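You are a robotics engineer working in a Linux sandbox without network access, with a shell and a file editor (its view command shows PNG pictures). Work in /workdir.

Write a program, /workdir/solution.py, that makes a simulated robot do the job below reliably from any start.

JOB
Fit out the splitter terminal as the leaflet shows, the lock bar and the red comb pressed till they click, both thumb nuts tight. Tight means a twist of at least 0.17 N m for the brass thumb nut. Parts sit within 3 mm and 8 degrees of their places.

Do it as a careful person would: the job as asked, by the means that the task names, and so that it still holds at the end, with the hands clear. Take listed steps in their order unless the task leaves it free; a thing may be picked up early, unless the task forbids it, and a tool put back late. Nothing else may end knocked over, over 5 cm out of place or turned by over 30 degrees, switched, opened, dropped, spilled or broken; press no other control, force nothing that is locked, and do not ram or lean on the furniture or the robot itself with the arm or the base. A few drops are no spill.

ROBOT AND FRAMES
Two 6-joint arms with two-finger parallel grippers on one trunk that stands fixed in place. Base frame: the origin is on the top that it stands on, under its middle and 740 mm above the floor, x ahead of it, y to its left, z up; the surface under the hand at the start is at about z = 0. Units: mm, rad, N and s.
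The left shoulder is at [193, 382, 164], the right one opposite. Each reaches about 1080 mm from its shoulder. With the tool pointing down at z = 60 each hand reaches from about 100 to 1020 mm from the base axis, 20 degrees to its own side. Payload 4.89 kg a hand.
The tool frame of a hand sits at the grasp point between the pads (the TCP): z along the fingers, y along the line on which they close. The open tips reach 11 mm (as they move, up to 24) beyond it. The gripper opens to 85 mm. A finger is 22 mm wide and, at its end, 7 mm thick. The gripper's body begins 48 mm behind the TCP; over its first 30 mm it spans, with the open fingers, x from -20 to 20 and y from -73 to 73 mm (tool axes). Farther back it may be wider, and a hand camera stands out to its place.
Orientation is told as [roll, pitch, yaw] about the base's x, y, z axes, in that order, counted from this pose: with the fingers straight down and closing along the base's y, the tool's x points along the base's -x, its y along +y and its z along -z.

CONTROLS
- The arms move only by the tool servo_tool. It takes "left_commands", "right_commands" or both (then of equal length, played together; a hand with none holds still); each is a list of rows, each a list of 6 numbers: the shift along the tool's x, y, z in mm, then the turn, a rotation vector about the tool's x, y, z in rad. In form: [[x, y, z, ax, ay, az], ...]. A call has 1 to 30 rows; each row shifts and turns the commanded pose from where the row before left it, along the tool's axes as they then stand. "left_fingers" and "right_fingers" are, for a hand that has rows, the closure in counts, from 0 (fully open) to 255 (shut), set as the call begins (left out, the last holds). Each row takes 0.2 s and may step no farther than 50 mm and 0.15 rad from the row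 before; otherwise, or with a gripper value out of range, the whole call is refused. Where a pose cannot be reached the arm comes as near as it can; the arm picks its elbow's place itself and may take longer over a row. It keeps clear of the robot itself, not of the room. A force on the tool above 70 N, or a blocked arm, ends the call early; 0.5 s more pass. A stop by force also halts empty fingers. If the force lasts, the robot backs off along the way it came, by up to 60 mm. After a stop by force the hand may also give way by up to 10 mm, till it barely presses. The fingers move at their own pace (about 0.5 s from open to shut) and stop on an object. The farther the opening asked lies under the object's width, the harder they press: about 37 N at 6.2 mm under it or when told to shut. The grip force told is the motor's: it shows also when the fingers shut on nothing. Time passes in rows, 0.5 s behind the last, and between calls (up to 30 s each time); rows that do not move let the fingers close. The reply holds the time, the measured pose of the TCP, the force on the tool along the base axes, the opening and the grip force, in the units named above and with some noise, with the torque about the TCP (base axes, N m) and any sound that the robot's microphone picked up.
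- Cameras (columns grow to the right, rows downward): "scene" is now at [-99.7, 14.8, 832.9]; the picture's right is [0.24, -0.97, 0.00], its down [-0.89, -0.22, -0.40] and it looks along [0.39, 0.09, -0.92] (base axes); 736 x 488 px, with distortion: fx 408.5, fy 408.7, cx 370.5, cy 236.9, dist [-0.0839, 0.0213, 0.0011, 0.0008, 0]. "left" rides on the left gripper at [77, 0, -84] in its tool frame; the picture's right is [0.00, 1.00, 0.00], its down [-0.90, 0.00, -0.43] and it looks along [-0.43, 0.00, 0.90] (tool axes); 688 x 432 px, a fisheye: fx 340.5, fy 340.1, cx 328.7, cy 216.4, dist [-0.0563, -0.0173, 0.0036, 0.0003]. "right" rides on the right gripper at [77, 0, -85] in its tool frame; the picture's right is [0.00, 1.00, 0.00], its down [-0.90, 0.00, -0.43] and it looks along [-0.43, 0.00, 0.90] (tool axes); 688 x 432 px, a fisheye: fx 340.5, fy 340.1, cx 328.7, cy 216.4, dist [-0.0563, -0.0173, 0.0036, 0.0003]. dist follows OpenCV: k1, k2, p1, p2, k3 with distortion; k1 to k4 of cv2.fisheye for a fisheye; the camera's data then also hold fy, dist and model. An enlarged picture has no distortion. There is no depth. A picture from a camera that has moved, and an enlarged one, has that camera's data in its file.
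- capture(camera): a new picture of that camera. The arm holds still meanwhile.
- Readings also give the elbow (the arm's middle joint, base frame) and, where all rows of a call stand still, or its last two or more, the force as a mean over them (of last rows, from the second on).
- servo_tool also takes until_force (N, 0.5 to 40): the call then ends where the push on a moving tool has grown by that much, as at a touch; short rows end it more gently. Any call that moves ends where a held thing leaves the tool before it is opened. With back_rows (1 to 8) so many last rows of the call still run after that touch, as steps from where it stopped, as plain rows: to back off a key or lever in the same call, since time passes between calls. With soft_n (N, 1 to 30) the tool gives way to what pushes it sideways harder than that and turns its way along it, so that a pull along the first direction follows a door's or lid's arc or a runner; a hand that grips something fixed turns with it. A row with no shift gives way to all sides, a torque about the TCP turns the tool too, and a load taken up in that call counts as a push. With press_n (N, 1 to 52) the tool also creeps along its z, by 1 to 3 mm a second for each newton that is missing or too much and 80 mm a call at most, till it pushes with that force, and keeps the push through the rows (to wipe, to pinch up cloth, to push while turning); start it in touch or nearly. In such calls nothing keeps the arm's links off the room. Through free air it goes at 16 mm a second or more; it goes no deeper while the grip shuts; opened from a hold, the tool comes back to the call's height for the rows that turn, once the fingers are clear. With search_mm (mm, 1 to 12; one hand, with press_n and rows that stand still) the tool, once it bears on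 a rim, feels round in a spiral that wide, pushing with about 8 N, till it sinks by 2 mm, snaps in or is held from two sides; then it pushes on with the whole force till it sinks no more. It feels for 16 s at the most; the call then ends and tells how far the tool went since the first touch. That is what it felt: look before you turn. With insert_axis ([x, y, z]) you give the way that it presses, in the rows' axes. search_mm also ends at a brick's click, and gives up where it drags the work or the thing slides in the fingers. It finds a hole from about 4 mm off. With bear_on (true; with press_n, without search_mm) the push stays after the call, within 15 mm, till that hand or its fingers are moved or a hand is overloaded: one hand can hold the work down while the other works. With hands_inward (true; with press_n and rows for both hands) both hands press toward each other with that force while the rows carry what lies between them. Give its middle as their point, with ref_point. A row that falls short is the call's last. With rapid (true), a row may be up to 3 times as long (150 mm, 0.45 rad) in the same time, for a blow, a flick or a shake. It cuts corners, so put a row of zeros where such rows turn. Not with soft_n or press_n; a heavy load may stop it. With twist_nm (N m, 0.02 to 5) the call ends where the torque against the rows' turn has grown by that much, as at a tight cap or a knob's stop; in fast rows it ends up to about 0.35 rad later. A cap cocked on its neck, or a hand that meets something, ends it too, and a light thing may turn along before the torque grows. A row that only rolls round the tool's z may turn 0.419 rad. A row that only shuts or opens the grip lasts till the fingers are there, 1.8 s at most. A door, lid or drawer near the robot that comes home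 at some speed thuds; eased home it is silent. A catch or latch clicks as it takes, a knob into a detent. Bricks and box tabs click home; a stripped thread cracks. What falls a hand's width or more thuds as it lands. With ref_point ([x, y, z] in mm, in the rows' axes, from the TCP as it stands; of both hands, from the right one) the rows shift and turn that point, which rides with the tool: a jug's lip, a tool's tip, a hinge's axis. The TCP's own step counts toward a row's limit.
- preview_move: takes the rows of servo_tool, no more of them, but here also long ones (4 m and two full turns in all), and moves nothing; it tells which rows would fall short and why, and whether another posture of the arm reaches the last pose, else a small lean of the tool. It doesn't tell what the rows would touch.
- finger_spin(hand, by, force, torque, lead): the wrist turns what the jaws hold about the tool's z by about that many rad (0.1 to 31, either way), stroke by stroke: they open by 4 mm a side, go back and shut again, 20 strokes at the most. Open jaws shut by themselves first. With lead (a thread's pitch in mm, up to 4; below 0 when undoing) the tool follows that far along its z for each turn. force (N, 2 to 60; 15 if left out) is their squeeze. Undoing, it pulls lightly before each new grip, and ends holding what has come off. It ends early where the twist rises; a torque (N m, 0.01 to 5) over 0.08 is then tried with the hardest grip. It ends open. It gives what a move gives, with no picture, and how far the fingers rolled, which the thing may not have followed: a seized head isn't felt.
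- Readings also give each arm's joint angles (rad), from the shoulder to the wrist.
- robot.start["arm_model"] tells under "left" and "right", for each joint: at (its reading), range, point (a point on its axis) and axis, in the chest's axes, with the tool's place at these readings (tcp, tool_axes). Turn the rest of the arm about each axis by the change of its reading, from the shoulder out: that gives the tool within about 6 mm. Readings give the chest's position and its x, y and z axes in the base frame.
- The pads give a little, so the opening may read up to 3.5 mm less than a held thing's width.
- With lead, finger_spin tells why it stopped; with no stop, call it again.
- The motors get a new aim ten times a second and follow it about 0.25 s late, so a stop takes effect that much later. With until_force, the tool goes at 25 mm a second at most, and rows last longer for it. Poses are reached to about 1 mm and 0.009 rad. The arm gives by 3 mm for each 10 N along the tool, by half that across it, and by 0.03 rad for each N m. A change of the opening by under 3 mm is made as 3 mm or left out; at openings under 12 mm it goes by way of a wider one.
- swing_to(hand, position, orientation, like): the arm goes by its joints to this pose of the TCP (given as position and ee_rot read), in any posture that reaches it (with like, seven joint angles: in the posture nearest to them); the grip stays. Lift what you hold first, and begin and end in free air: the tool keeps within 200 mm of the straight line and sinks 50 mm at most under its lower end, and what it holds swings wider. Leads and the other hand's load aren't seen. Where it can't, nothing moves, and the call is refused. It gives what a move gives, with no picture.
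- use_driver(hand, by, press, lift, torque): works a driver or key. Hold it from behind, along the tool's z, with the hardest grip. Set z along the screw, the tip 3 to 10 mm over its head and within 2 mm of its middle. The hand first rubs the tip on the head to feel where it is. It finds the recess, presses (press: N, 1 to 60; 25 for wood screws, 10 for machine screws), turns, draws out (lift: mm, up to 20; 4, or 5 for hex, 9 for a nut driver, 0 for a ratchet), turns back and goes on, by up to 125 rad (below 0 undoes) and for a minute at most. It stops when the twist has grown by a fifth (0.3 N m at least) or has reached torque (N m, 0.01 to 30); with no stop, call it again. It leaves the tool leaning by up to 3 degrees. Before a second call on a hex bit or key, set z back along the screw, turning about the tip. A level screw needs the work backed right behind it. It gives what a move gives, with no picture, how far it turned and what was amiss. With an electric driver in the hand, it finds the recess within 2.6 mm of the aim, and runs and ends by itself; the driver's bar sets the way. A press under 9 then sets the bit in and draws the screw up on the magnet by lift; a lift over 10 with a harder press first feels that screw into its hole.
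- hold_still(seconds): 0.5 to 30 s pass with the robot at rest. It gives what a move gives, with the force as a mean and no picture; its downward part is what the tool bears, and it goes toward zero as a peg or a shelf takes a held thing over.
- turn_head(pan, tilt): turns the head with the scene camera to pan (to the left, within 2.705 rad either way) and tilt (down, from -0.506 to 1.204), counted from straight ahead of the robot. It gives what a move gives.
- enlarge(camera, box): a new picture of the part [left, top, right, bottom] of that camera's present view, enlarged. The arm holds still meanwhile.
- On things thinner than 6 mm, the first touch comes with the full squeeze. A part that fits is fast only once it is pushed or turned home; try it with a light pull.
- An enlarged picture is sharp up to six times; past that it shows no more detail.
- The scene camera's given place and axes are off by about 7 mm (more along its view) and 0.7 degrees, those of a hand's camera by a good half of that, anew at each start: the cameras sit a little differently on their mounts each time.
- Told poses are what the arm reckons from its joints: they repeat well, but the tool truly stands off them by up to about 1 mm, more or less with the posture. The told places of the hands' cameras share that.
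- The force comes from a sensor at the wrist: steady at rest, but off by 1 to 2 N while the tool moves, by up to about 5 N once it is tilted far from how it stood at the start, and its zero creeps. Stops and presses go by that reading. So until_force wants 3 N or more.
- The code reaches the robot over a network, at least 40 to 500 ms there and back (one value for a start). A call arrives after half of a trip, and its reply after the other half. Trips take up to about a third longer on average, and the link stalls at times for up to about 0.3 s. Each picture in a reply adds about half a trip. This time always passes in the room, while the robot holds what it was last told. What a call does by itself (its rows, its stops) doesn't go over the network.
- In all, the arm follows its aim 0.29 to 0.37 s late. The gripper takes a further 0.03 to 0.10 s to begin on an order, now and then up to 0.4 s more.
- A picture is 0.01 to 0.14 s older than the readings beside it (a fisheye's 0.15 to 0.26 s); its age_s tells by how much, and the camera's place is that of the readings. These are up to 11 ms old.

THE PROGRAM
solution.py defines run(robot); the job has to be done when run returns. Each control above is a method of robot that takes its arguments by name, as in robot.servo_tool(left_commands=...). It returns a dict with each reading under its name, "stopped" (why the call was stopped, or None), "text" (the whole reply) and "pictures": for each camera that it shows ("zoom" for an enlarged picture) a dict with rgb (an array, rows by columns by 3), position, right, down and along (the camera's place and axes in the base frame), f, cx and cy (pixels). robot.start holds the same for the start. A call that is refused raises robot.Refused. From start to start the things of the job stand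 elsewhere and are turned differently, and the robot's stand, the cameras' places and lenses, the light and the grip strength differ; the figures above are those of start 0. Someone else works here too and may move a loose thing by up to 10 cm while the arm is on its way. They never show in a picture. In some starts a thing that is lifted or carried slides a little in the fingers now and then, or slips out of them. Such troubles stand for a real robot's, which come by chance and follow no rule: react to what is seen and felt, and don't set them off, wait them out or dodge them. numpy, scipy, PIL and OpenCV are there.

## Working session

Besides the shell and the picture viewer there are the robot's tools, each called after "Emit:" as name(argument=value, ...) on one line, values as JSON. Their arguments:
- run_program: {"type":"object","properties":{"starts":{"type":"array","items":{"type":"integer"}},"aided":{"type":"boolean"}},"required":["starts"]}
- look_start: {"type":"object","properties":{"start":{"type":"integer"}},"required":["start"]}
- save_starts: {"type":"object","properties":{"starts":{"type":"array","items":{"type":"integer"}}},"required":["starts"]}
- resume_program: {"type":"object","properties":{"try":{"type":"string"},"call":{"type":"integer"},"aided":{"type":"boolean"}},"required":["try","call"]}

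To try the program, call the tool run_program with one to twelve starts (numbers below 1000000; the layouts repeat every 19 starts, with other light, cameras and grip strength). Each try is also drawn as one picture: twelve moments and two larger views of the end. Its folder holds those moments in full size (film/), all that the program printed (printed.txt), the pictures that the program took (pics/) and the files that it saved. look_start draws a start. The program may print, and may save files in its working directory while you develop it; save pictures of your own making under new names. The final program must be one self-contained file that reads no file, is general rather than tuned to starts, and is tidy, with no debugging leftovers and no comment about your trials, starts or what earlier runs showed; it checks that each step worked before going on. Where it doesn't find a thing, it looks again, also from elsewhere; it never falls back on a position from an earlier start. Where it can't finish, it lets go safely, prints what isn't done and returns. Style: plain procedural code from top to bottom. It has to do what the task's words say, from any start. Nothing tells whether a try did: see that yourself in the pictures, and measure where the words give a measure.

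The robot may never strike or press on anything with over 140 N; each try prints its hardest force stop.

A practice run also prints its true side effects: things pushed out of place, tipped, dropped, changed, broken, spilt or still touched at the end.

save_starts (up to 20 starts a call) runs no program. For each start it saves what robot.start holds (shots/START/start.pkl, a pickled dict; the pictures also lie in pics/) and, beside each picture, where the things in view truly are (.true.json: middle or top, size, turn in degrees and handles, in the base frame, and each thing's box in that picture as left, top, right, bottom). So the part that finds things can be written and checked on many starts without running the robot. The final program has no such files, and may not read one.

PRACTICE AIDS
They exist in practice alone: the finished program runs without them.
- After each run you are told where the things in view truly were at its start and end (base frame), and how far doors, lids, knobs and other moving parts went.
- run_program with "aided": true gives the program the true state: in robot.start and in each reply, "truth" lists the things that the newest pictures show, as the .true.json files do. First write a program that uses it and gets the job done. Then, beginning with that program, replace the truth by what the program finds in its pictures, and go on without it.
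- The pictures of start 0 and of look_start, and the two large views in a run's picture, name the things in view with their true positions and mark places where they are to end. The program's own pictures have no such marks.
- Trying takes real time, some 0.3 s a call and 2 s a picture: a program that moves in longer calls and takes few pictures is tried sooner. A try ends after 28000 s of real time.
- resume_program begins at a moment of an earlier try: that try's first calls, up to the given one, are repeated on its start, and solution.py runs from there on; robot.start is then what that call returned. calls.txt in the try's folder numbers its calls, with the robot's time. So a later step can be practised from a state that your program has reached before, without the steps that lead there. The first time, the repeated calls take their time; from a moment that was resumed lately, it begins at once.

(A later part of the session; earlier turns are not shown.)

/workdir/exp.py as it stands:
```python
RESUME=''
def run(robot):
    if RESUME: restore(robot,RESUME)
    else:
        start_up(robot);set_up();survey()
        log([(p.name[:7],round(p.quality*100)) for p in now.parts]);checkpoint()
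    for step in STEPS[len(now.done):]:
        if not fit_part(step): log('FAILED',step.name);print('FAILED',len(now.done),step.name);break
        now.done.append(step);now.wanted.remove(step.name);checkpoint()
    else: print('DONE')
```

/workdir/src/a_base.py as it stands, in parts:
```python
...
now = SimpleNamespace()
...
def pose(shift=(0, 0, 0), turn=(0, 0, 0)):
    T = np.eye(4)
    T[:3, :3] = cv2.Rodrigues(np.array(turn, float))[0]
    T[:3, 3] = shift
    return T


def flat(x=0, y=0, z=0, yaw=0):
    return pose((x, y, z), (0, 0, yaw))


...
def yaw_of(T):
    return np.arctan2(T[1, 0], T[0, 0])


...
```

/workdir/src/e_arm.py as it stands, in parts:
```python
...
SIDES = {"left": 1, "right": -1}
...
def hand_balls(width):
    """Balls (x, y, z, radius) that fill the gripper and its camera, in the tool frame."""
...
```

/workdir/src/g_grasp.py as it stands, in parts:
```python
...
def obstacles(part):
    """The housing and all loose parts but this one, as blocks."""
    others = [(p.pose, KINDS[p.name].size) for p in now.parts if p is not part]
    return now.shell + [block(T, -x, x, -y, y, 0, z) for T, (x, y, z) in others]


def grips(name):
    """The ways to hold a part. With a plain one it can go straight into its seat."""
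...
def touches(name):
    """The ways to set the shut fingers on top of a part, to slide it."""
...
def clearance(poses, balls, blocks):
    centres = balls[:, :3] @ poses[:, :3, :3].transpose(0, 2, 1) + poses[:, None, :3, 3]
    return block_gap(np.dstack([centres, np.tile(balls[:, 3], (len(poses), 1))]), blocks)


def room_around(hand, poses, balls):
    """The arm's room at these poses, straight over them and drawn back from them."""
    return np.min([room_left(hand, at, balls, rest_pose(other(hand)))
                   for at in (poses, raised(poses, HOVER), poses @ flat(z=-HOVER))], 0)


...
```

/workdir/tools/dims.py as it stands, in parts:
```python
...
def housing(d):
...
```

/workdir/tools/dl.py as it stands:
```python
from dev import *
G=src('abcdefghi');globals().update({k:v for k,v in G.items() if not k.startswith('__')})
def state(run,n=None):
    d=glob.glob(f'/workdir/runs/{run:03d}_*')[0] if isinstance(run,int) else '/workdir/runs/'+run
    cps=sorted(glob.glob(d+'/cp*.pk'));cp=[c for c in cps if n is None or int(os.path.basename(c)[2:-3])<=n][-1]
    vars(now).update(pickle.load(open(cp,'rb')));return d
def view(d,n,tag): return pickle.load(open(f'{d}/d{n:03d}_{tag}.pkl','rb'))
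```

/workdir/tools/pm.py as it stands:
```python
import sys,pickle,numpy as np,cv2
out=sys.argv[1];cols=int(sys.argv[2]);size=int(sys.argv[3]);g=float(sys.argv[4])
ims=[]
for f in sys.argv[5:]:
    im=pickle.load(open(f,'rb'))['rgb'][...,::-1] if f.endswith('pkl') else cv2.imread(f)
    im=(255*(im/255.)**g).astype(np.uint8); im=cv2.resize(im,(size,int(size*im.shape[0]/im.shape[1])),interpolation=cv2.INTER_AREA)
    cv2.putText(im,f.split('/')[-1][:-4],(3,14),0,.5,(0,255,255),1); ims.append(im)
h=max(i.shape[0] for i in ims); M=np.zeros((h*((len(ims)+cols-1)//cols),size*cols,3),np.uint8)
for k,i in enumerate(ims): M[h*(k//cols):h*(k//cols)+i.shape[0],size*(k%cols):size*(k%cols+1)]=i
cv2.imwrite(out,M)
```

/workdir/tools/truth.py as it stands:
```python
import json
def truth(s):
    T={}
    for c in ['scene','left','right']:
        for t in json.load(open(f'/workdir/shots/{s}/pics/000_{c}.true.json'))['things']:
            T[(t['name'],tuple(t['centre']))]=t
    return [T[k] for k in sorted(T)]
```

View /workdir/v/a.png

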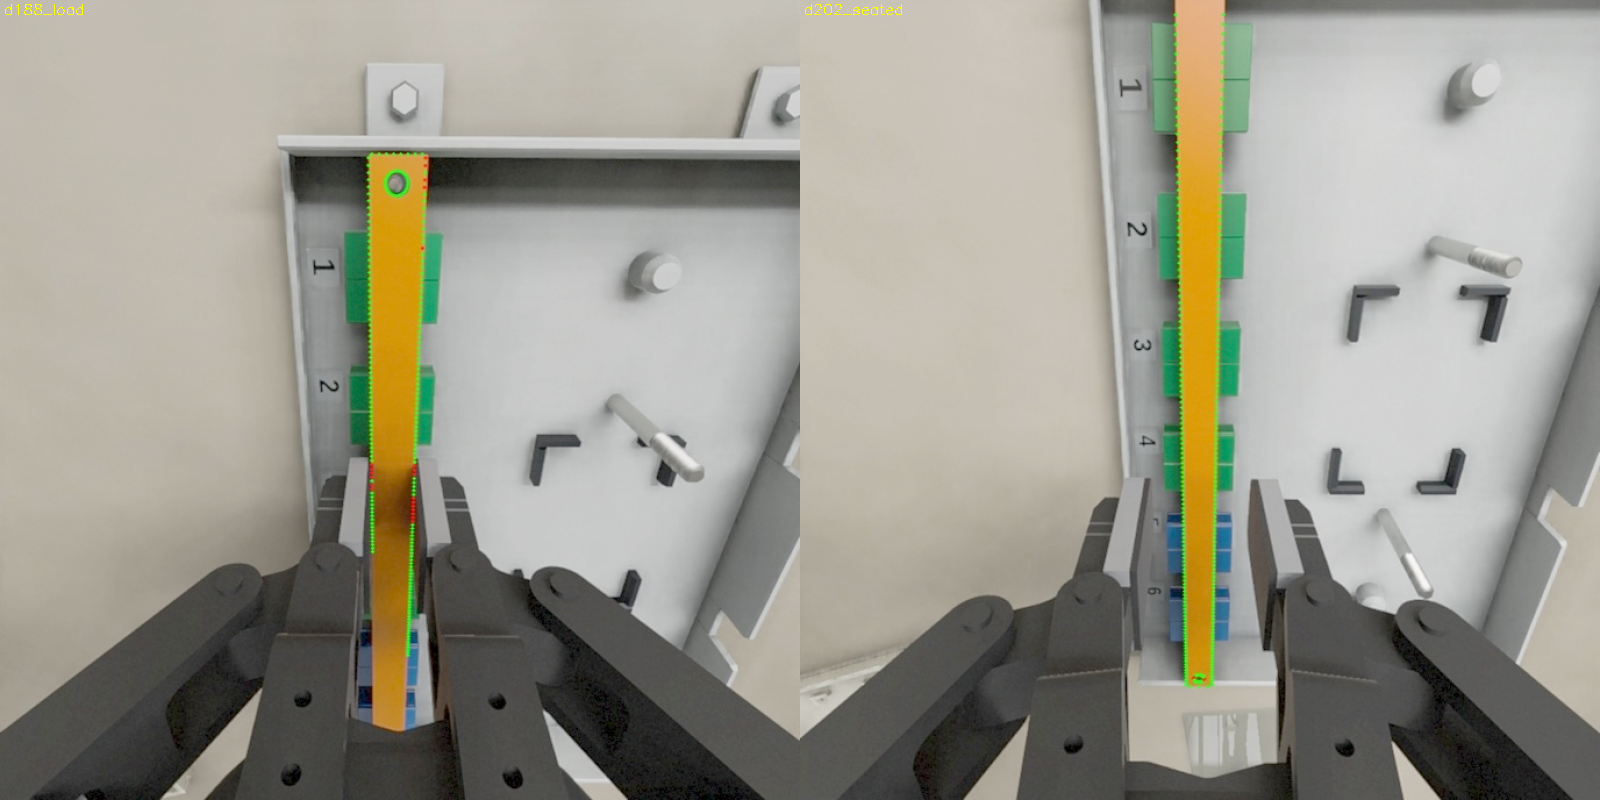

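```bash
cd /workdir/tools; cat > d16.py <<'E'
from dl import *
def why(part):
    for label,ways in (('grips',grips(part.name)),('touch',touches(part.name))):
        for hand in SIDES:
            best=[]
            for wide in sorted({w.open for w in ways}):
                poses=np.array([part.pose@w.tool for w in ways if w.open==wide]);b=hand_balls(wide)
                best+=list(zip(room_around(hand,poses,b),clearance(poses,b,obstacles(part))))
            best=np.array(best);k=np.minimum(best[:,0],best[:,1]-1).argmax()
            print('   ',label,hand,'best both',best[k],'max room',best[:,0].max().round(1),'max gap',best[:,1].max().round(1))
if __name__=='__main__':
  ims=[]
  for run,name,at in [('027_start37','lock bar',None),('027_start34','comb',None),('027_start35','grommet',(75,24,125)),('027_start36','spacer',(170,-402,0)),('027_start30','comb',None),('027_start31','grommet',None)]:
    d=state(run);ps=[p for p in now.parts if p.name==name]
    if at: ps=[SimpleNamespace(name=name,pose=flat(at[0],at[1],0,np.radians(at[2])),quality=1)];now.parts=[p for p in now.parts if p.name!=name]
    print(run,now.housing[:2,3])
    for p in ps: print('  ',p.name,p.pose[:2,3],round(yaw_of(p.pose),2),round(p.quality,2));why(p)
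E
python d16.py; cd ..; rm -f v/*; python tools/pm.py v/a.png 3 640 .8 runs/027_start3[74560]/film/11_* runs/027_start31/film/11_*
```

```text
027_start37 [ 335.13 -120.26]
   lock bar [ 412.   -129.04] 1.59 1.0
    grips left best both [42.94 -8.94] max room 42.9 max gap -8.9
    grips right best both [42.94 -8.94] max room 42.9 max gap -8.9
    touch left best both [46.8  -0.14] max room 58.8 max gap -0.1
    touch right best both [46.8  -0.14] max room 58.8 max gap -0.1
027_start34 [334.46 -70.34]
   comb [ 627.26 -337.51] -2.95 0.5
    grips left best both [-22.63  92.01] max room -22.6 max gap 99.0
    grips right best both [-22.63  92.01] max room -22.6 max gap 99.0
    touch left best both [-1.22 59.5 ] max room -1.2 max gap 99.0
    touch right best both [-1.22 59.5 ] max room -1.2 max gap 99.0
027_start35 [ 334.92 -119.88]
   grommet [75. 24.] 2.18 1
    grips left best both [-6.39 35.02] max room -6.4 max gap 72.4
    grips right best both [-6.39 35.02] max room -6.4 max gap 72.4
    touch left best both [-10.17  76.12] max room -10.2 max gap 86.1
    touch right best both [-10.17  76.12] max room -10.2 max gap 86.1
027_start36 [335.19 -20.08]
   spacer [ 170. -402.] 0.0 1
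    grips left best both [ 0.11 38.24] max room 0.1 max gap 84.9
    grips right best both [-0.66 38.24] max room -0.7 max gap 84.9
    touch left best both [-1.65 54.  ] max room -1.7 max gap 90.0
    touch right best both [-3.49 42.86] max room -3.5 max gap 90.0
027_start30 [335.63 -69.81]
   comb [ 456.03 -291.16] 2.12 0.85
    grips left best both [33.83 47.79] max room 33.8 max gap 76.6
    grips right best both [33.83 47.79] max room 33.8 max gap 76.6
    touch left best both [44.72 51.09] max room 49.3 max gap 84.4
    touch right best both [51.05 70.3 ] max room 51.0 max gap 84.4
027_start31 [ 335.56 -120.36]
   grommet [136.76 320.29] 1.75 0.89
    grips left best both [10.53 36.94] max room 10.5 max gap 83.6
    grips right best both [10.5  36.94] max room 10.5 max gap 83.6
    touch left best both [11.22 54.72] max room 11.2 max gap 99.0
    touch right best both [13.2  42.66] max room 13.2 max gap 99.0
```

View /workdir/v/a.png

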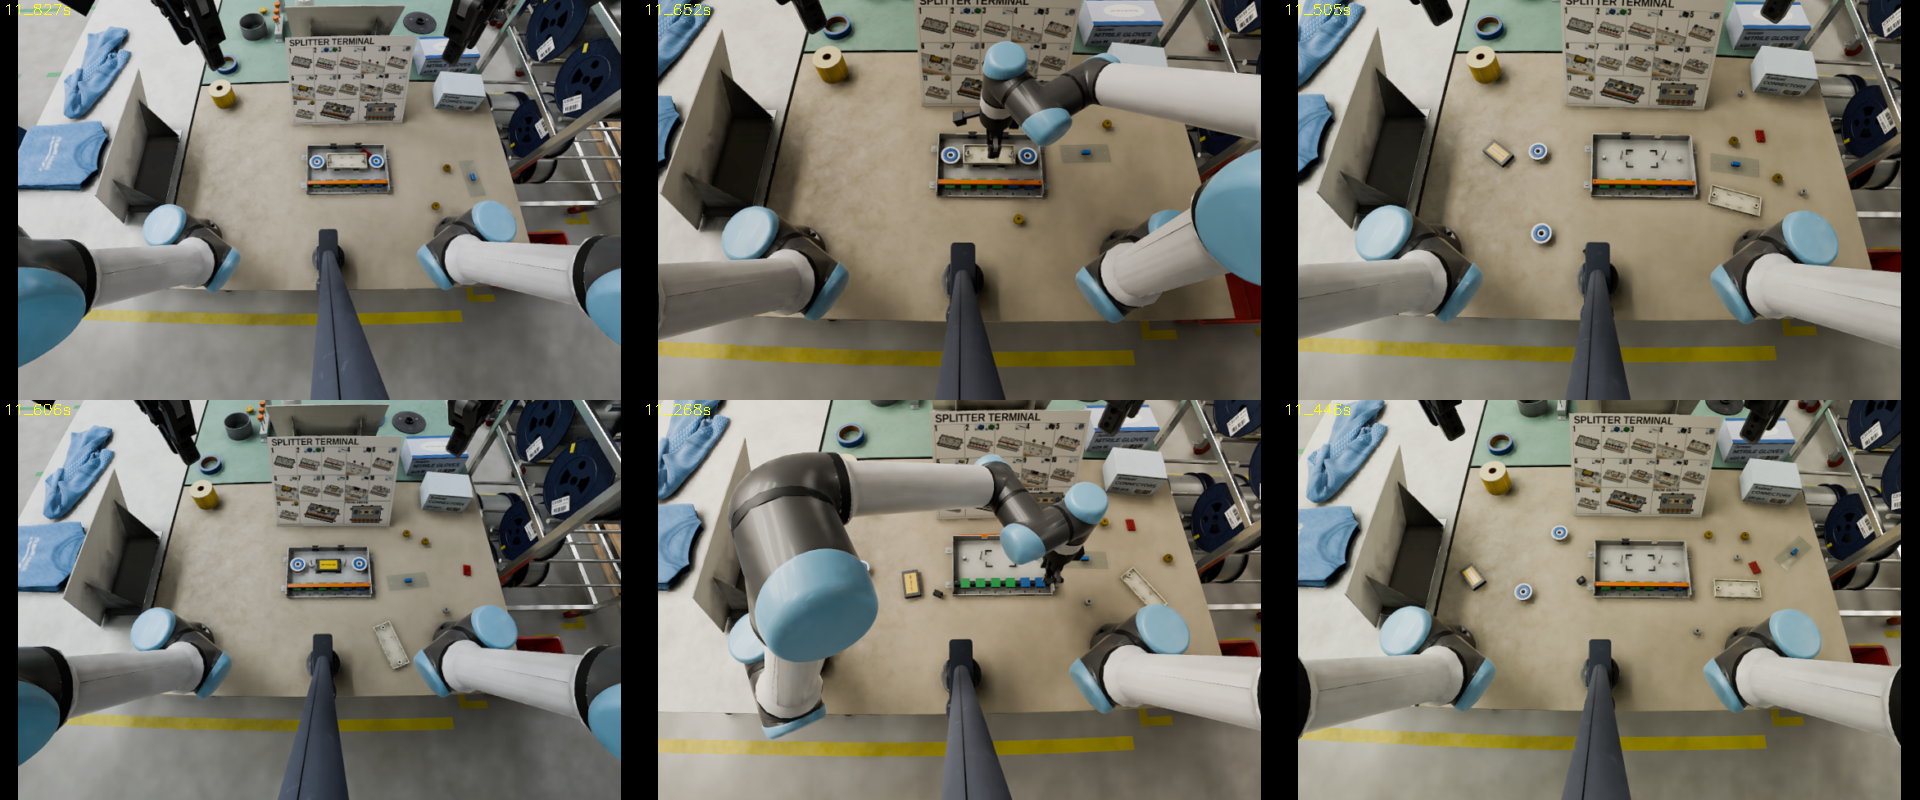

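```bash
cd /workdir; rm -f v/*; python tools/pm.py v/a.png 3 600 .7 runs/027_start34/d038_tile3.pkl runs/027_start35/d247_tile1.pkl runs/027_start30/d370_tile4.pkl; grep -h -m3 -A6 "preview" runs/0{0,1}*/texts.txt runs/00*/printed.txt 2>/dev/null | cut -c1-300 | head -20; grep -l preview runs/*/calls.txt; cat tools/d9.py | head -30
```

```text
runs/007_start1/calls.txt
runs/008_start0/calls.txt
from dev import *
from truth import truth
from d1 import nm
G=src('abcdefg');globals().update({k:v for k,v in G.items() if not k.startswith('__')})
HL=pickle.load(open('../meas/HL.pk','rb'));n=0
for st in range(19):
    H=HL[st][0].copy();H[2,3]=0;now.housing=H;now.reply={'head pan, tilt':(0,1.2)}
    d=glob.glob(f'/workdir/runs/01[23]_start{st}')
    if d: now.housing=H=pickle.load(open(d[0]+'/state.pk','rb'))[0];L=find_leaflet(pickle.load(open(d[0]+'/mid.pkl','rb')))
    else: L=H@flat(165,-5)
    set_furniture(L)
    now.parts=[SimpleNamespace(name=nm(t['name'])[0],pose=flat(*t['centre'][:2],0,np.radians(t['yaw']))) for t in truth(st) if nm(t['name'])]
    for p in now.parts:
        c=choose_grips(p);n+=1
        if not c or not c[0].plain or c[0].cost>12:
            print(st,p.name,p.pose[:2,3],six_of(inv(H)@p.pose)[[0,1,5]],len(c),*( (c[0].hand,c[0].plain,c[0].width,c[0].open,round(c[0].cost),c[0].tool[:3,3].round(),round(np.arccos(-c[0].tool[2,2]),2)) if c else ()))
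print(n)
```

View /workdir/v/a.png

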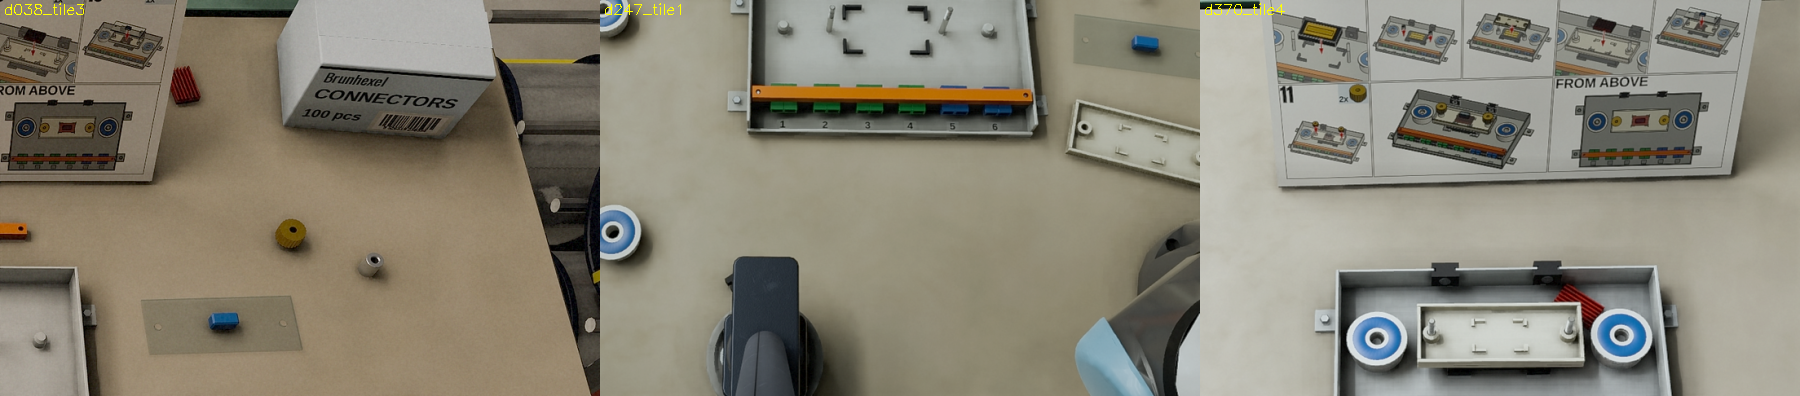

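```bash
cd /workdir && ls && wc -l src/*.py dbg.py exp.py && cat mk && cat src/a_base.py src/b_models.py
```

```text
__pycache__
dbg.py
exp.py
meas
mk
pics
runs
shots
solution.py
src
start0
tools
v
   62 src/a_base.py
  120 src/b_models.py
  194 src/c_vision.py
  171 src/d_find.py
  244 src/e_arm.py
  169 src/f_look.py
  116 src/g_grasp.py
  172 src/h_fetch.py
  168 src/i_seat.py
   27 dbg.py
   10 exp.py
 1453 total
#!/bin/sh
cd /workdir; cat src/*.py dbg.py exp.py > solution.py; python -m py_compile solution.py
"""Fit out the splitter terminal: find the parts, seat them in the leaflet's order, check each."""
import itertools
from types import SimpleNamespace

import cv2
import numpy as np
from scipy.optimize import least_squares
from scipy.spatial import ConvexHull
from scipy.spatial.transform import Rotation

# All that is known at the moment: the robot, its last reply, the bench and the parts.
now = SimpleNamespace()


# ---------------------------------------------------------------- poses (4 x 4, mm and rad)

def pose(shift=(0, 0, 0), turn=(0, 0, 0)):
    T = np.eye(4)
    T[:3, :3] = cv2.Rodrigues(np.array(turn, float))[0]
    T[:3, 3] = shift
    return T


def flat(x=0, y=0, z=0, yaw=0):
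    return pose((x, y, z), (0, 0, yaw))


def twist(six):
    return pose(six[:3], six[3:])


def six_of(T):
    return np.r_[T[:3, 3], Rotation.from_matrix(T[:3, :3]).as_rotvec()]


def inv(T):
    return np.linalg.inv(T)


def carry(T, points):
    return np.asarray(points, float) @ T[:3, :3].T + T[:3, 3]


def yaw_of(T):
    return np.arctan2(T[1, 0], T[0, 0])


def apart(A, B):
    """Distance between two poses, seen from above."""
    return np.hypot(*(A[:2, 3] - B[:2, 3]))


def near_pose(A, B, shift, turn):
    return (np.abs(six_of(inv(A) @ B)) < np.repeat((shift, turn), 3)).all()


def unit(v):
    return v / np.maximum(np.linalg.norm(v, axis=-1, keepdims=True), 1e-9)


DOWN = pose(turn=(0, np.pi, 0))


# ---------------------------------------------------------------- shapes of the things

def rect(x0, x1, y0, y1, z):
    return [(x0, y0, z), (x1, y0, z), (x1, y1, z), (x0, y1, z)]


def ring(x, y, r, z, corners=32):
    return [(x + r * np.cos(a), y + r * np.sin(a), z)
            for a in np.arange(corners) * 2 * np.pi / corners]


def box(x0, x1, y0, y1, z0, z1):
    return rect(x0, x1, y0, y1, z0) + rect(x0, x1, y0, y1, z1)


def rod(x, y, r, z0, z1):
    return ring(x, y, r, z0) + ring(x, y, r, z1)


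def both(solids):
    return solids + [np.array(s) * (1, -1, 1) for s in solids]


def four(solids):
    return both(solids + [np.array(s) * (-1, 1, 1) for s in solids])


def shape(solids, marks=()):
    """Edges of convex solids and of flat outlines drawn on them, with the faces at each edge."""
    ends, faces, owner, hulls = [], [], [], []
    for k, solid in enumerate(solids):
        hull = ConvexHull(solid)
        hulls.append(np.unique(hull.equations.round(6), axis=0))
        for f, (corners, neighbours) in enumerate(zip(hull.simplices, hull.neighbors)):
            for c, g in enumerate(neighbours):
                a, b = hull.equations[f, :3], hull.equations[g, :3]
                if g > f and a @ b < 0.9999:
                    ends.append(hull.points[np.delete(corners, c)])
                    faces.append((a, b))
                    owner.append(k)
    for mark in marks:
        for a, b in zip(mark, np.roll(mark, 1, axis=0)):
            ends.append((a, b))
            faces.append(((0, 0, 1), (0, 0, 0)))
            owner.append(-1)
    return SimpleNamespace(ends=np.array(ends, float), faces=np.array(faces, float),
                           owner=np.array(owner), hulls=hulls)


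def housing_shape():
    """Origin on the bench between the two studs, x toward the back wall, y to the left."""
    solids = both([
        rod(0, 58, 2.95, 5, 53) + ring(0, 58, 2, 53.9),                              # stud
        rod(0, 105, 6, 5, 13.8) + ring(0, 105, 4, 16.8),                             # peg
        rod(-83, 129.1, 2, 24.5, 31.8) + ring(-83, 129.1, 1.2, 33.3),                # pin
        box(-112, 65, 137.3, 139.5, 5, 31),                                          # side wall
        box(62, 65, 53.5, 137.3, 5, 29) + rect(62.45, 64.55, 54.65, 137.3, 31),      # back wall
        box(62, 65, 36.5, 53.5, 5, 14.8)])                                           # notch
    solids += four([
        box(23.55, 26.95, 24.1, 40.5, 5, 9) + rect(24.6, 26.95, 24.1, 40.5, 10.8),   # brackets
        box(12.1, 26.95, 40.5, 43.9, 5, 9) + rect(12.1, 26.95, 41.55, 43.9, 10.8)])
    solids += [box(62, 65, -36.5, 36.5, 5, 29) + rect(62.45, 64.55, -35.35, 35.35, 31),
               box(-115.1, -112.1, -137.3, 137.3, 5, 10.6),                          # front wall
               box(-87.95, -78.05, -135.2, 135.2, 5, 14.1)]                          # port rail
    solids += both([box(-87.95, -78.05, 123.5, 135.2, 14.1, 24.5)])
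    solids += [box(-87.95, -78.05, y - 2.5, y + 2.5, 14.1, 24.5) for y in (-84, -42, 0, 42, 84)]
    for port in (21, 63, 105):
        jaws = four([box(1.9, 4.95, 13.3, 18.5, 14.1, 22.6) + rect(3, 4.95, 14.45, 18.5, 24.5)])
        solids += both([jaw + np.array((-83, port, 0)) for jaw in jaws])
    return shape(solids)


def slab(x, y, z0, z1):
    return box(-x, x, -y, y, z0, z1)


def holes(x, r, z):
    return [ring(-x, 0, r, z), ring(x, 0, r, z)]


def part_kind(solids, marks=(), turns=True, tip=2.5, widths=None, shifts=(0,), near=None):
    """Origin in the middle of the underside, x the long way. It is held across y (or across x, if a
    second width is given), with the finger tips that far over its underside, at one of the shifts.
    near is a finer shape, for close pictures."""
    kind = shape(solids, marks)
    kind.size, kind.turns, kind.tip, kind.shifts = np.vstack(solids).max(0), turns, tip, shifts
    kind.widths, kind.near = widths or (2 * kind.size[1],), near or kind
    return kind


HOUSING = housing_shape()
SHELL = shape([box(-115, -112, -139.5, 139.5, 0, 10.6), box(-112, 65, -139.5, 139.5, 0, 31),
               box(24, 50, -163, 163, 0, 8), box(-86, -60, -163, 163, 0, 8)])
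ADAPTER = part_kind([slab(12.7, 13.5, 0, 9.2), box(12.7, 17.2, -1.2, 1.2, 0, 9.2), box(-17.2, -12.7, -1.2, 1.2, 0, 9.2)],
                    widths=(27, 34.4))
KINDS = {
    "green adapter": ADAPTER,
    "blue adapter": ADAPTER,
    "lock bar": part_kind([slab(135, 6, 0, 10)], holes(129.5, 2.4, 10), shifts=(48, 70, 95, 122)),
    "grommet": part_kind(both([box(-12, 12, 1.9, 7, 0, 16)]) + [slab(8.1, 1.9, 2, 16)], tip=5, widths=(14, 24)),
    "drum": part_kind([rod(0, 0, 26, 18.5, 20), rod(0, 0, 23, 0, 18.5)], [ring(0, 0, r, 20) for r in (21, 10, 6.4)],
                      turns=False, tip=9),
    "splitter": part_kind([slab(40, 23, 0, 14)], [rect(-30.2, 30.2, -16.2, 16.2, 14)], tip=4, shifts=(0, 22, -22)),
    "spacer": part_kind([ring(0, 0, 8, 17.3) + [(0, 0, 13)]],       # its top alone: the side mirrors the bench
                        [ring(0, 0, 4.2, 18), ring(0, 0, 3.3, 17.3)], turns=False, tip=6),
    "cassette": part_kind(
        both([box(-70, 70, 25, 28, 0, 11.3)]) + [box(67, 70, -25, 25, 0, 11.3), box(-70, -67, -25, 25, 0, 11.3),
                                                 slab(67, 25, 0, 2), rod(58, 0, 7, 2, 11.3), rod(-58, 0, 7, 2, 11.3)]
        + four([box(20.6, 23.1, 7, 15, 2, 6.7), box(12, 20.6, 12.6, 15, 2, 6.7)]), holes(58, 3.5, 11.3),
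        tip=3, shifts=(0, 25, -25, 50, -50)),
    "comb": part_kind([slab(20, 12, 0, 7.5)], tip=3.5, widths=(24, 40), near=shape(
        [slab(20, 12, 0, 4)] + [box(-20, 20, y - 0.5, y + 0.5, 4, 7.5) for y in np.linspace(-11.5, 11.5, 7)])),
    "cover": part_kind([slab(70, 28, 0, 3), slab(12, 6, 3, 14) + rect(-11, 11, -5, 5, 15)], holes(58, 3.5, 3),
                       tip=5.5, widths=(12, 24)),
    "thumb nut": part_kind([rod(0, 0, 12.2, 5.5, 18)], [ring(0, 0, 3.3, 18)], turns=False, tip=7, widths=(24.8,))}
BAR_ENDS = shape([], holes(129.5, 2.4, 10) + [[(x, -6, 10), (x, 6, 10)] for x in (-135, 135)])
LEAFLET = shape([box(0, 310, -210, 210, -3, 0)],
                [rect(7, 94.5, -202, 202, 0), rect(7, 94.5, -40.5, 121.5, 0), rect(11, 77, -172.5, -69, 0)])
LEAFLET_LEAN = pose(turn=(0, -1.06, 0))
```

```bash
cd /workdir && cat src/c_vision.py
```

```text
# ---------------------------------------------------------------- fitting shapes to pictures

def told_pose(picture):
    u, _, vt = np.linalg.svd(np.array([picture[k] for k in ("right", "down", "along")], float).T)
    told = pose(picture["position"])
    told[:3, :3] = u @ vt
    return told


def as_view(picture, camera):
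    """A picture with its camera's pose: as told (for a hand, by way of the tool's), and corrected."""
    told = told_pose(picture) if camera == "scene" else tool(camera) @ now.on_tool[camera]
    return dict(picture, told=told, eye=told @ now.mount[camera], camera=camera, screens=[])


def pixels(view, points):
    """Where points of the camera's frame show in the picture."""
    x, y, z = np.moveaxis(points, -1, 0)
    k = view.get("dist")
    if view.get("model") == "fisheye":
        r = np.hypot(x, y) + 1e-9
        t = np.minimum(np.arctan2(r, z), 1.5)
        s = t * np.polyval([*k[::-1], 1], t * t) / r
        x, y = x * s, y * s
    else:
        x, y = x / np.maximum(z, 1e-3), y / np.maximum(z, 1e-3)
        if view.get("model") == "radial":
            r2 = x * x + y * y
            s = np.polyval([k[4], k[1], k[0], 1], r2)
            x, y = (x * s + 2 * k[2] * x * y + k[3] * (r2 + 2 * x * x),
                    y * s + 2 * k[3] * x * y + k[2] * (r2 + 2 * y * y))
    return np.stack([view["f"] * x + view["cx"], view.get("fy", view["f"]) * y + view["cy"]], -1)


def shown(view, T, points):
    return pixels(view, carry(inv(view["eye"]) @ T, points))


def zoom(view, T):
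    """Pixels for each millimetre at that place."""
    return view["f"] / np.linalg.norm(T[:3, 3] - view["eye"][:3, 3])


def framed(view, uv):
    rows, columns = view["rgb"].shape[:2]
    return ((uv > 4) & (uv < (columns - 5, rows - 5))).all(-1)


def sample(image, uv):
    uv = np.asarray(uv, np.float32)
    return cv2.remap(image, uv[..., 0], uv[..., 1], cv2.INTER_LINEAR, borderMode=cv2.BORDER_REPLICATE)


def smoothed(view, sigma):
    if ("smooth", sigma) not in view:
        root = np.sqrt(view["rgb"].astype(np.float32) + 4)
        view["smooth", sigma] = cv2.GaussianBlur(root, (0, 0), sigma)
    return view["smooth", sigma]


def behind(hull, eye, points, skin):
    """Which points a convex solid, grown by skin, hides from the eye."""
    rate = (points - eye) @ hull[:, :3].T
    t = (skin - hull[:, :3] @ eye - hull[:, 3]) / np.where(np.abs(rate) < 1e-9, 1e-9, rate)
    return np.where(rate < 0, t, 0).max(1, initial=0) < np.where(rate >= 0, t, 1).min(1, initial=1)


def screened(view, points):
    """Which points (base frame) lie behind the things known to stand before the camera."""
    hidden = np.zeros(len(points), bool)
    for model, T in view["screens"]:
        eye, local = carry(inv(T), view["eye"][:3, 3]), carry(inv(T), points)
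        for hull in model.hulls:
            hidden |= behind(hull, eye, local, 0.3)
    return hidden


def outline(model, view, T, spacing):
    """Points on the model's visible edges, with the edges' directions and the points' weights."""
    eye = carry(inv(T), view["eye"][:3, 3])
    a, b = model.ends[:, 0], model.ends[:, 1]
    facing = np.einsum("ijk,ik->ij", model.faces, eye - a) > 0
    sharp = (model.faces[:, 0] * model.faces[:, 1]).sum(1) < 0.9
    edges = np.flatnonzero(np.where(sharp, facing.any(1), facing[:, 0] != facing[:, 1]))
    across = np.linalg.norm(np.cross(b - a, unit(eye - a)), axis=1)
    length = (across * view["f"] / np.linalg.norm(eye - a, axis=1) / spacing)[edges]
    count = np.clip(length, 1, 200).astype(int)
    edge, weight = np.repeat(edges, count), np.repeat(np.minimum(length, 1), count)
    share = (np.arange(count.sum()) - np.repeat(count.cumsum() - count, count) + 0.5)
    points = a[edge] + (share / np.repeat(count, count))[:, None] * (b - a)[edge]
    keep = np.flatnonzero(framed(view, shown(view, T, points)))
    keep = keep[~screened(view, carry(T, points[keep]))]
    for k, hull in enumerate(model.hulls):
        owner = model.owner[edge[keep]]
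        skin = np.where(owner < 0, -0.05, 0.02)[:, None]
        keep = keep[~behind(hull, eye, points[keep], skin) | (owner == k)]
    return points[keep], unit(b - a)[edge[keep]], weight[keep]


def normals(view, T, points, ways):
    uv = shown(view, T, points)
    return uv, unit(shown(view, T, points + 0.05 * ways) - uv)[:, ::-1] * (1, -1)


def edge_matches(model, view, T, reach, spacing=6):
    """For each point of the outline, the picture's edge next to it, within about reach pixels."""
    points, ways, weight = outline(model, view, T, spacing)
    if len(points) < 8:
        return None
    uv, normal = normals(view, T, points, ways)
    sigma = 0.8 if reach < 4 else 1.3 if reach < 12 else 2.5
    step = 0.6 * sigma
    offsets = np.arange(-int(reach / step) - 2, int(reach / step) + 3) * step
    line = uv[:, None] + offsets[:, None] * normal[:, None]
    along = (normal[:, ::-1] * (1, -1))[:, None]
    profile = sum(sample(smoothed(view, sigma), line + s * along) for s in (-2, 0, 2)) / 3
    slope = np.linalg.norm(profile[:, 2:] - profile[:, :-2], axis=2)
    before, here, after, offsets = slope[:, :-2], slope[:, 1:-1], slope[:, 2:], offsets[2:-2]
    peaks = np.where((here >= before) & (here > after), here, 0)
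    best = np.arange(len(uv)), (peaks * np.exp(-(offsets / reach) ** 2)).argmax(1)
    bend = np.minimum(before - 2 * here + after, -1e-6)
    off = offsets[best[1]] + step * np.clip(0.5 * (before - after) / bend, -0.5, 0.5)[best]
    return SimpleNamespace(points=points, normal=normal, uv=uv + off[:, None] * normal, off=off,
                           weight=weight * np.clip((peaks[best] - 0.15) / 0.8, 0, 1), total=weight.sum())


def adjust(model, views, place, sigma, reaches, spacing=6):
    """Least squares on edges. place(view, x) gives the model's pose in that view's camera frame
    for the unknowns x, which are expected within about sigma of zero."""
    sigma = np.array(sigma, float)
    x = np.zeros(len(sigma))
    for reach in reaches:
        rows = []
        for view in views:
            found = edge_matches(model, view, view["eye"] @ place(view, x), reach, spacing)
            if found:
                error = np.array([
                    ((pixels(view, carry(place(view, x + d), found.points)) - found.uv) * found.normal).sum(1)
                    for d in np.vstack([0 * sigma, np.diag(sigma) * 0.01])])
                rows.append(((error[1:] - error[0]).T * 100, error[0], found.weight))
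        if not rows:
            break
        J, error, weight = map(np.concatenate, zip(*rows))
        change = np.zeros(len(x))
        for width in (0.7, 0.42, 0.28, 0.21):
            w = weight / (1 + ((error + J @ change) / (width * reach)) ** 2) ** 2 / (0.7 * reach) ** 2
            change = -np.linalg.solve(J.T @ (J * w[:, None]) + np.eye(len(x)), J.T @ (w * error) + x / sigma)
        x = x + change * sigma
    return x


def agreement(model, view, T, within=1.2):
    """The share of the model's visible edges that the picture confirms."""
    found = edge_matches(model, view, T, 2.5 * within)
    return found.weight[np.abs(found.off) < within].sum() / found.total if found else 0


def fit(model, view, T, sigma, reaches=(5, 3.5, 2.5, 2)):
    x = adjust(model, [view], lambda v, x: inv(v["eye"]) @ T @ twist(x), sigma, reaches)
    return T @ twist(x)


def edge_field(view, blur):
    """The picture's edges as thin lines, then blurred; each holds twice the angle of its normal."""
    if ("edges", blur) not in view:
        sigma = max(0.8, blur / 2)
        gx, gy = (cv2.Sobel(smoothed(view, sigma), -1, 1 - k, k) * sigma / 6.4 for k in (0, 1))
        field = ((gx + 1j * gy) ** 2).sum(2)
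        strength = np.sqrt(np.abs(field)) + 1e-6
        normal = np.sqrt(field) / strength
        grid, step = np.dstack(np.indices(strength.shape)[::-1]), np.dstack([normal.real, normal.imag])
        crest = strength >= np.maximum(sample(strength, grid + step), sample(strength, grid - step))
        field = normal ** 2 * crest * np.clip((strength - 0.06) / 0.3, 0, 1)
        view["edges", blur] = cv2.GaussianBlur(np.dstack([field.real, field.imag]), (0, 0), blur)
    return view["edges", blur]


def search(model, view, starts, radius, step):
    """The best of these poses, each tried on a grid of level shifts (radius in mm, or one for x and y)."""
    blur = max(1.0, round(step * zoom(view, starts[0])) / 2)
    lines = [np.arange(-int(r / step), int(r / step) + 1) * step for r in np.broadcast_to(radius, 2)]
    shifts = carry(flat(yaw=yaw_of(starts[len(starts) // 2])), list(itertools.product(*lines, [0])))
    best, top = starts[0], 0
    for T in starts:
        points, ways, weight = outline(model, view, T, 4 * blur)
        if len(points) < 8:
            continue
        nx, ny = normals(view, T, points, ways)[1].T
        field = sample(edge_field(view, blur), shown(view, np.eye(4), carry(T, points) + shifts[:, None]))
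        score = (field[..., 0] * (nx * nx - ny * ny) + field[..., 1] * 2 * nx * ny) @ weight / weight.sum()
        if score.max() > top:
            best, top = pose(shifts[score.argmax()]) @ T, score.max()
    return best
```

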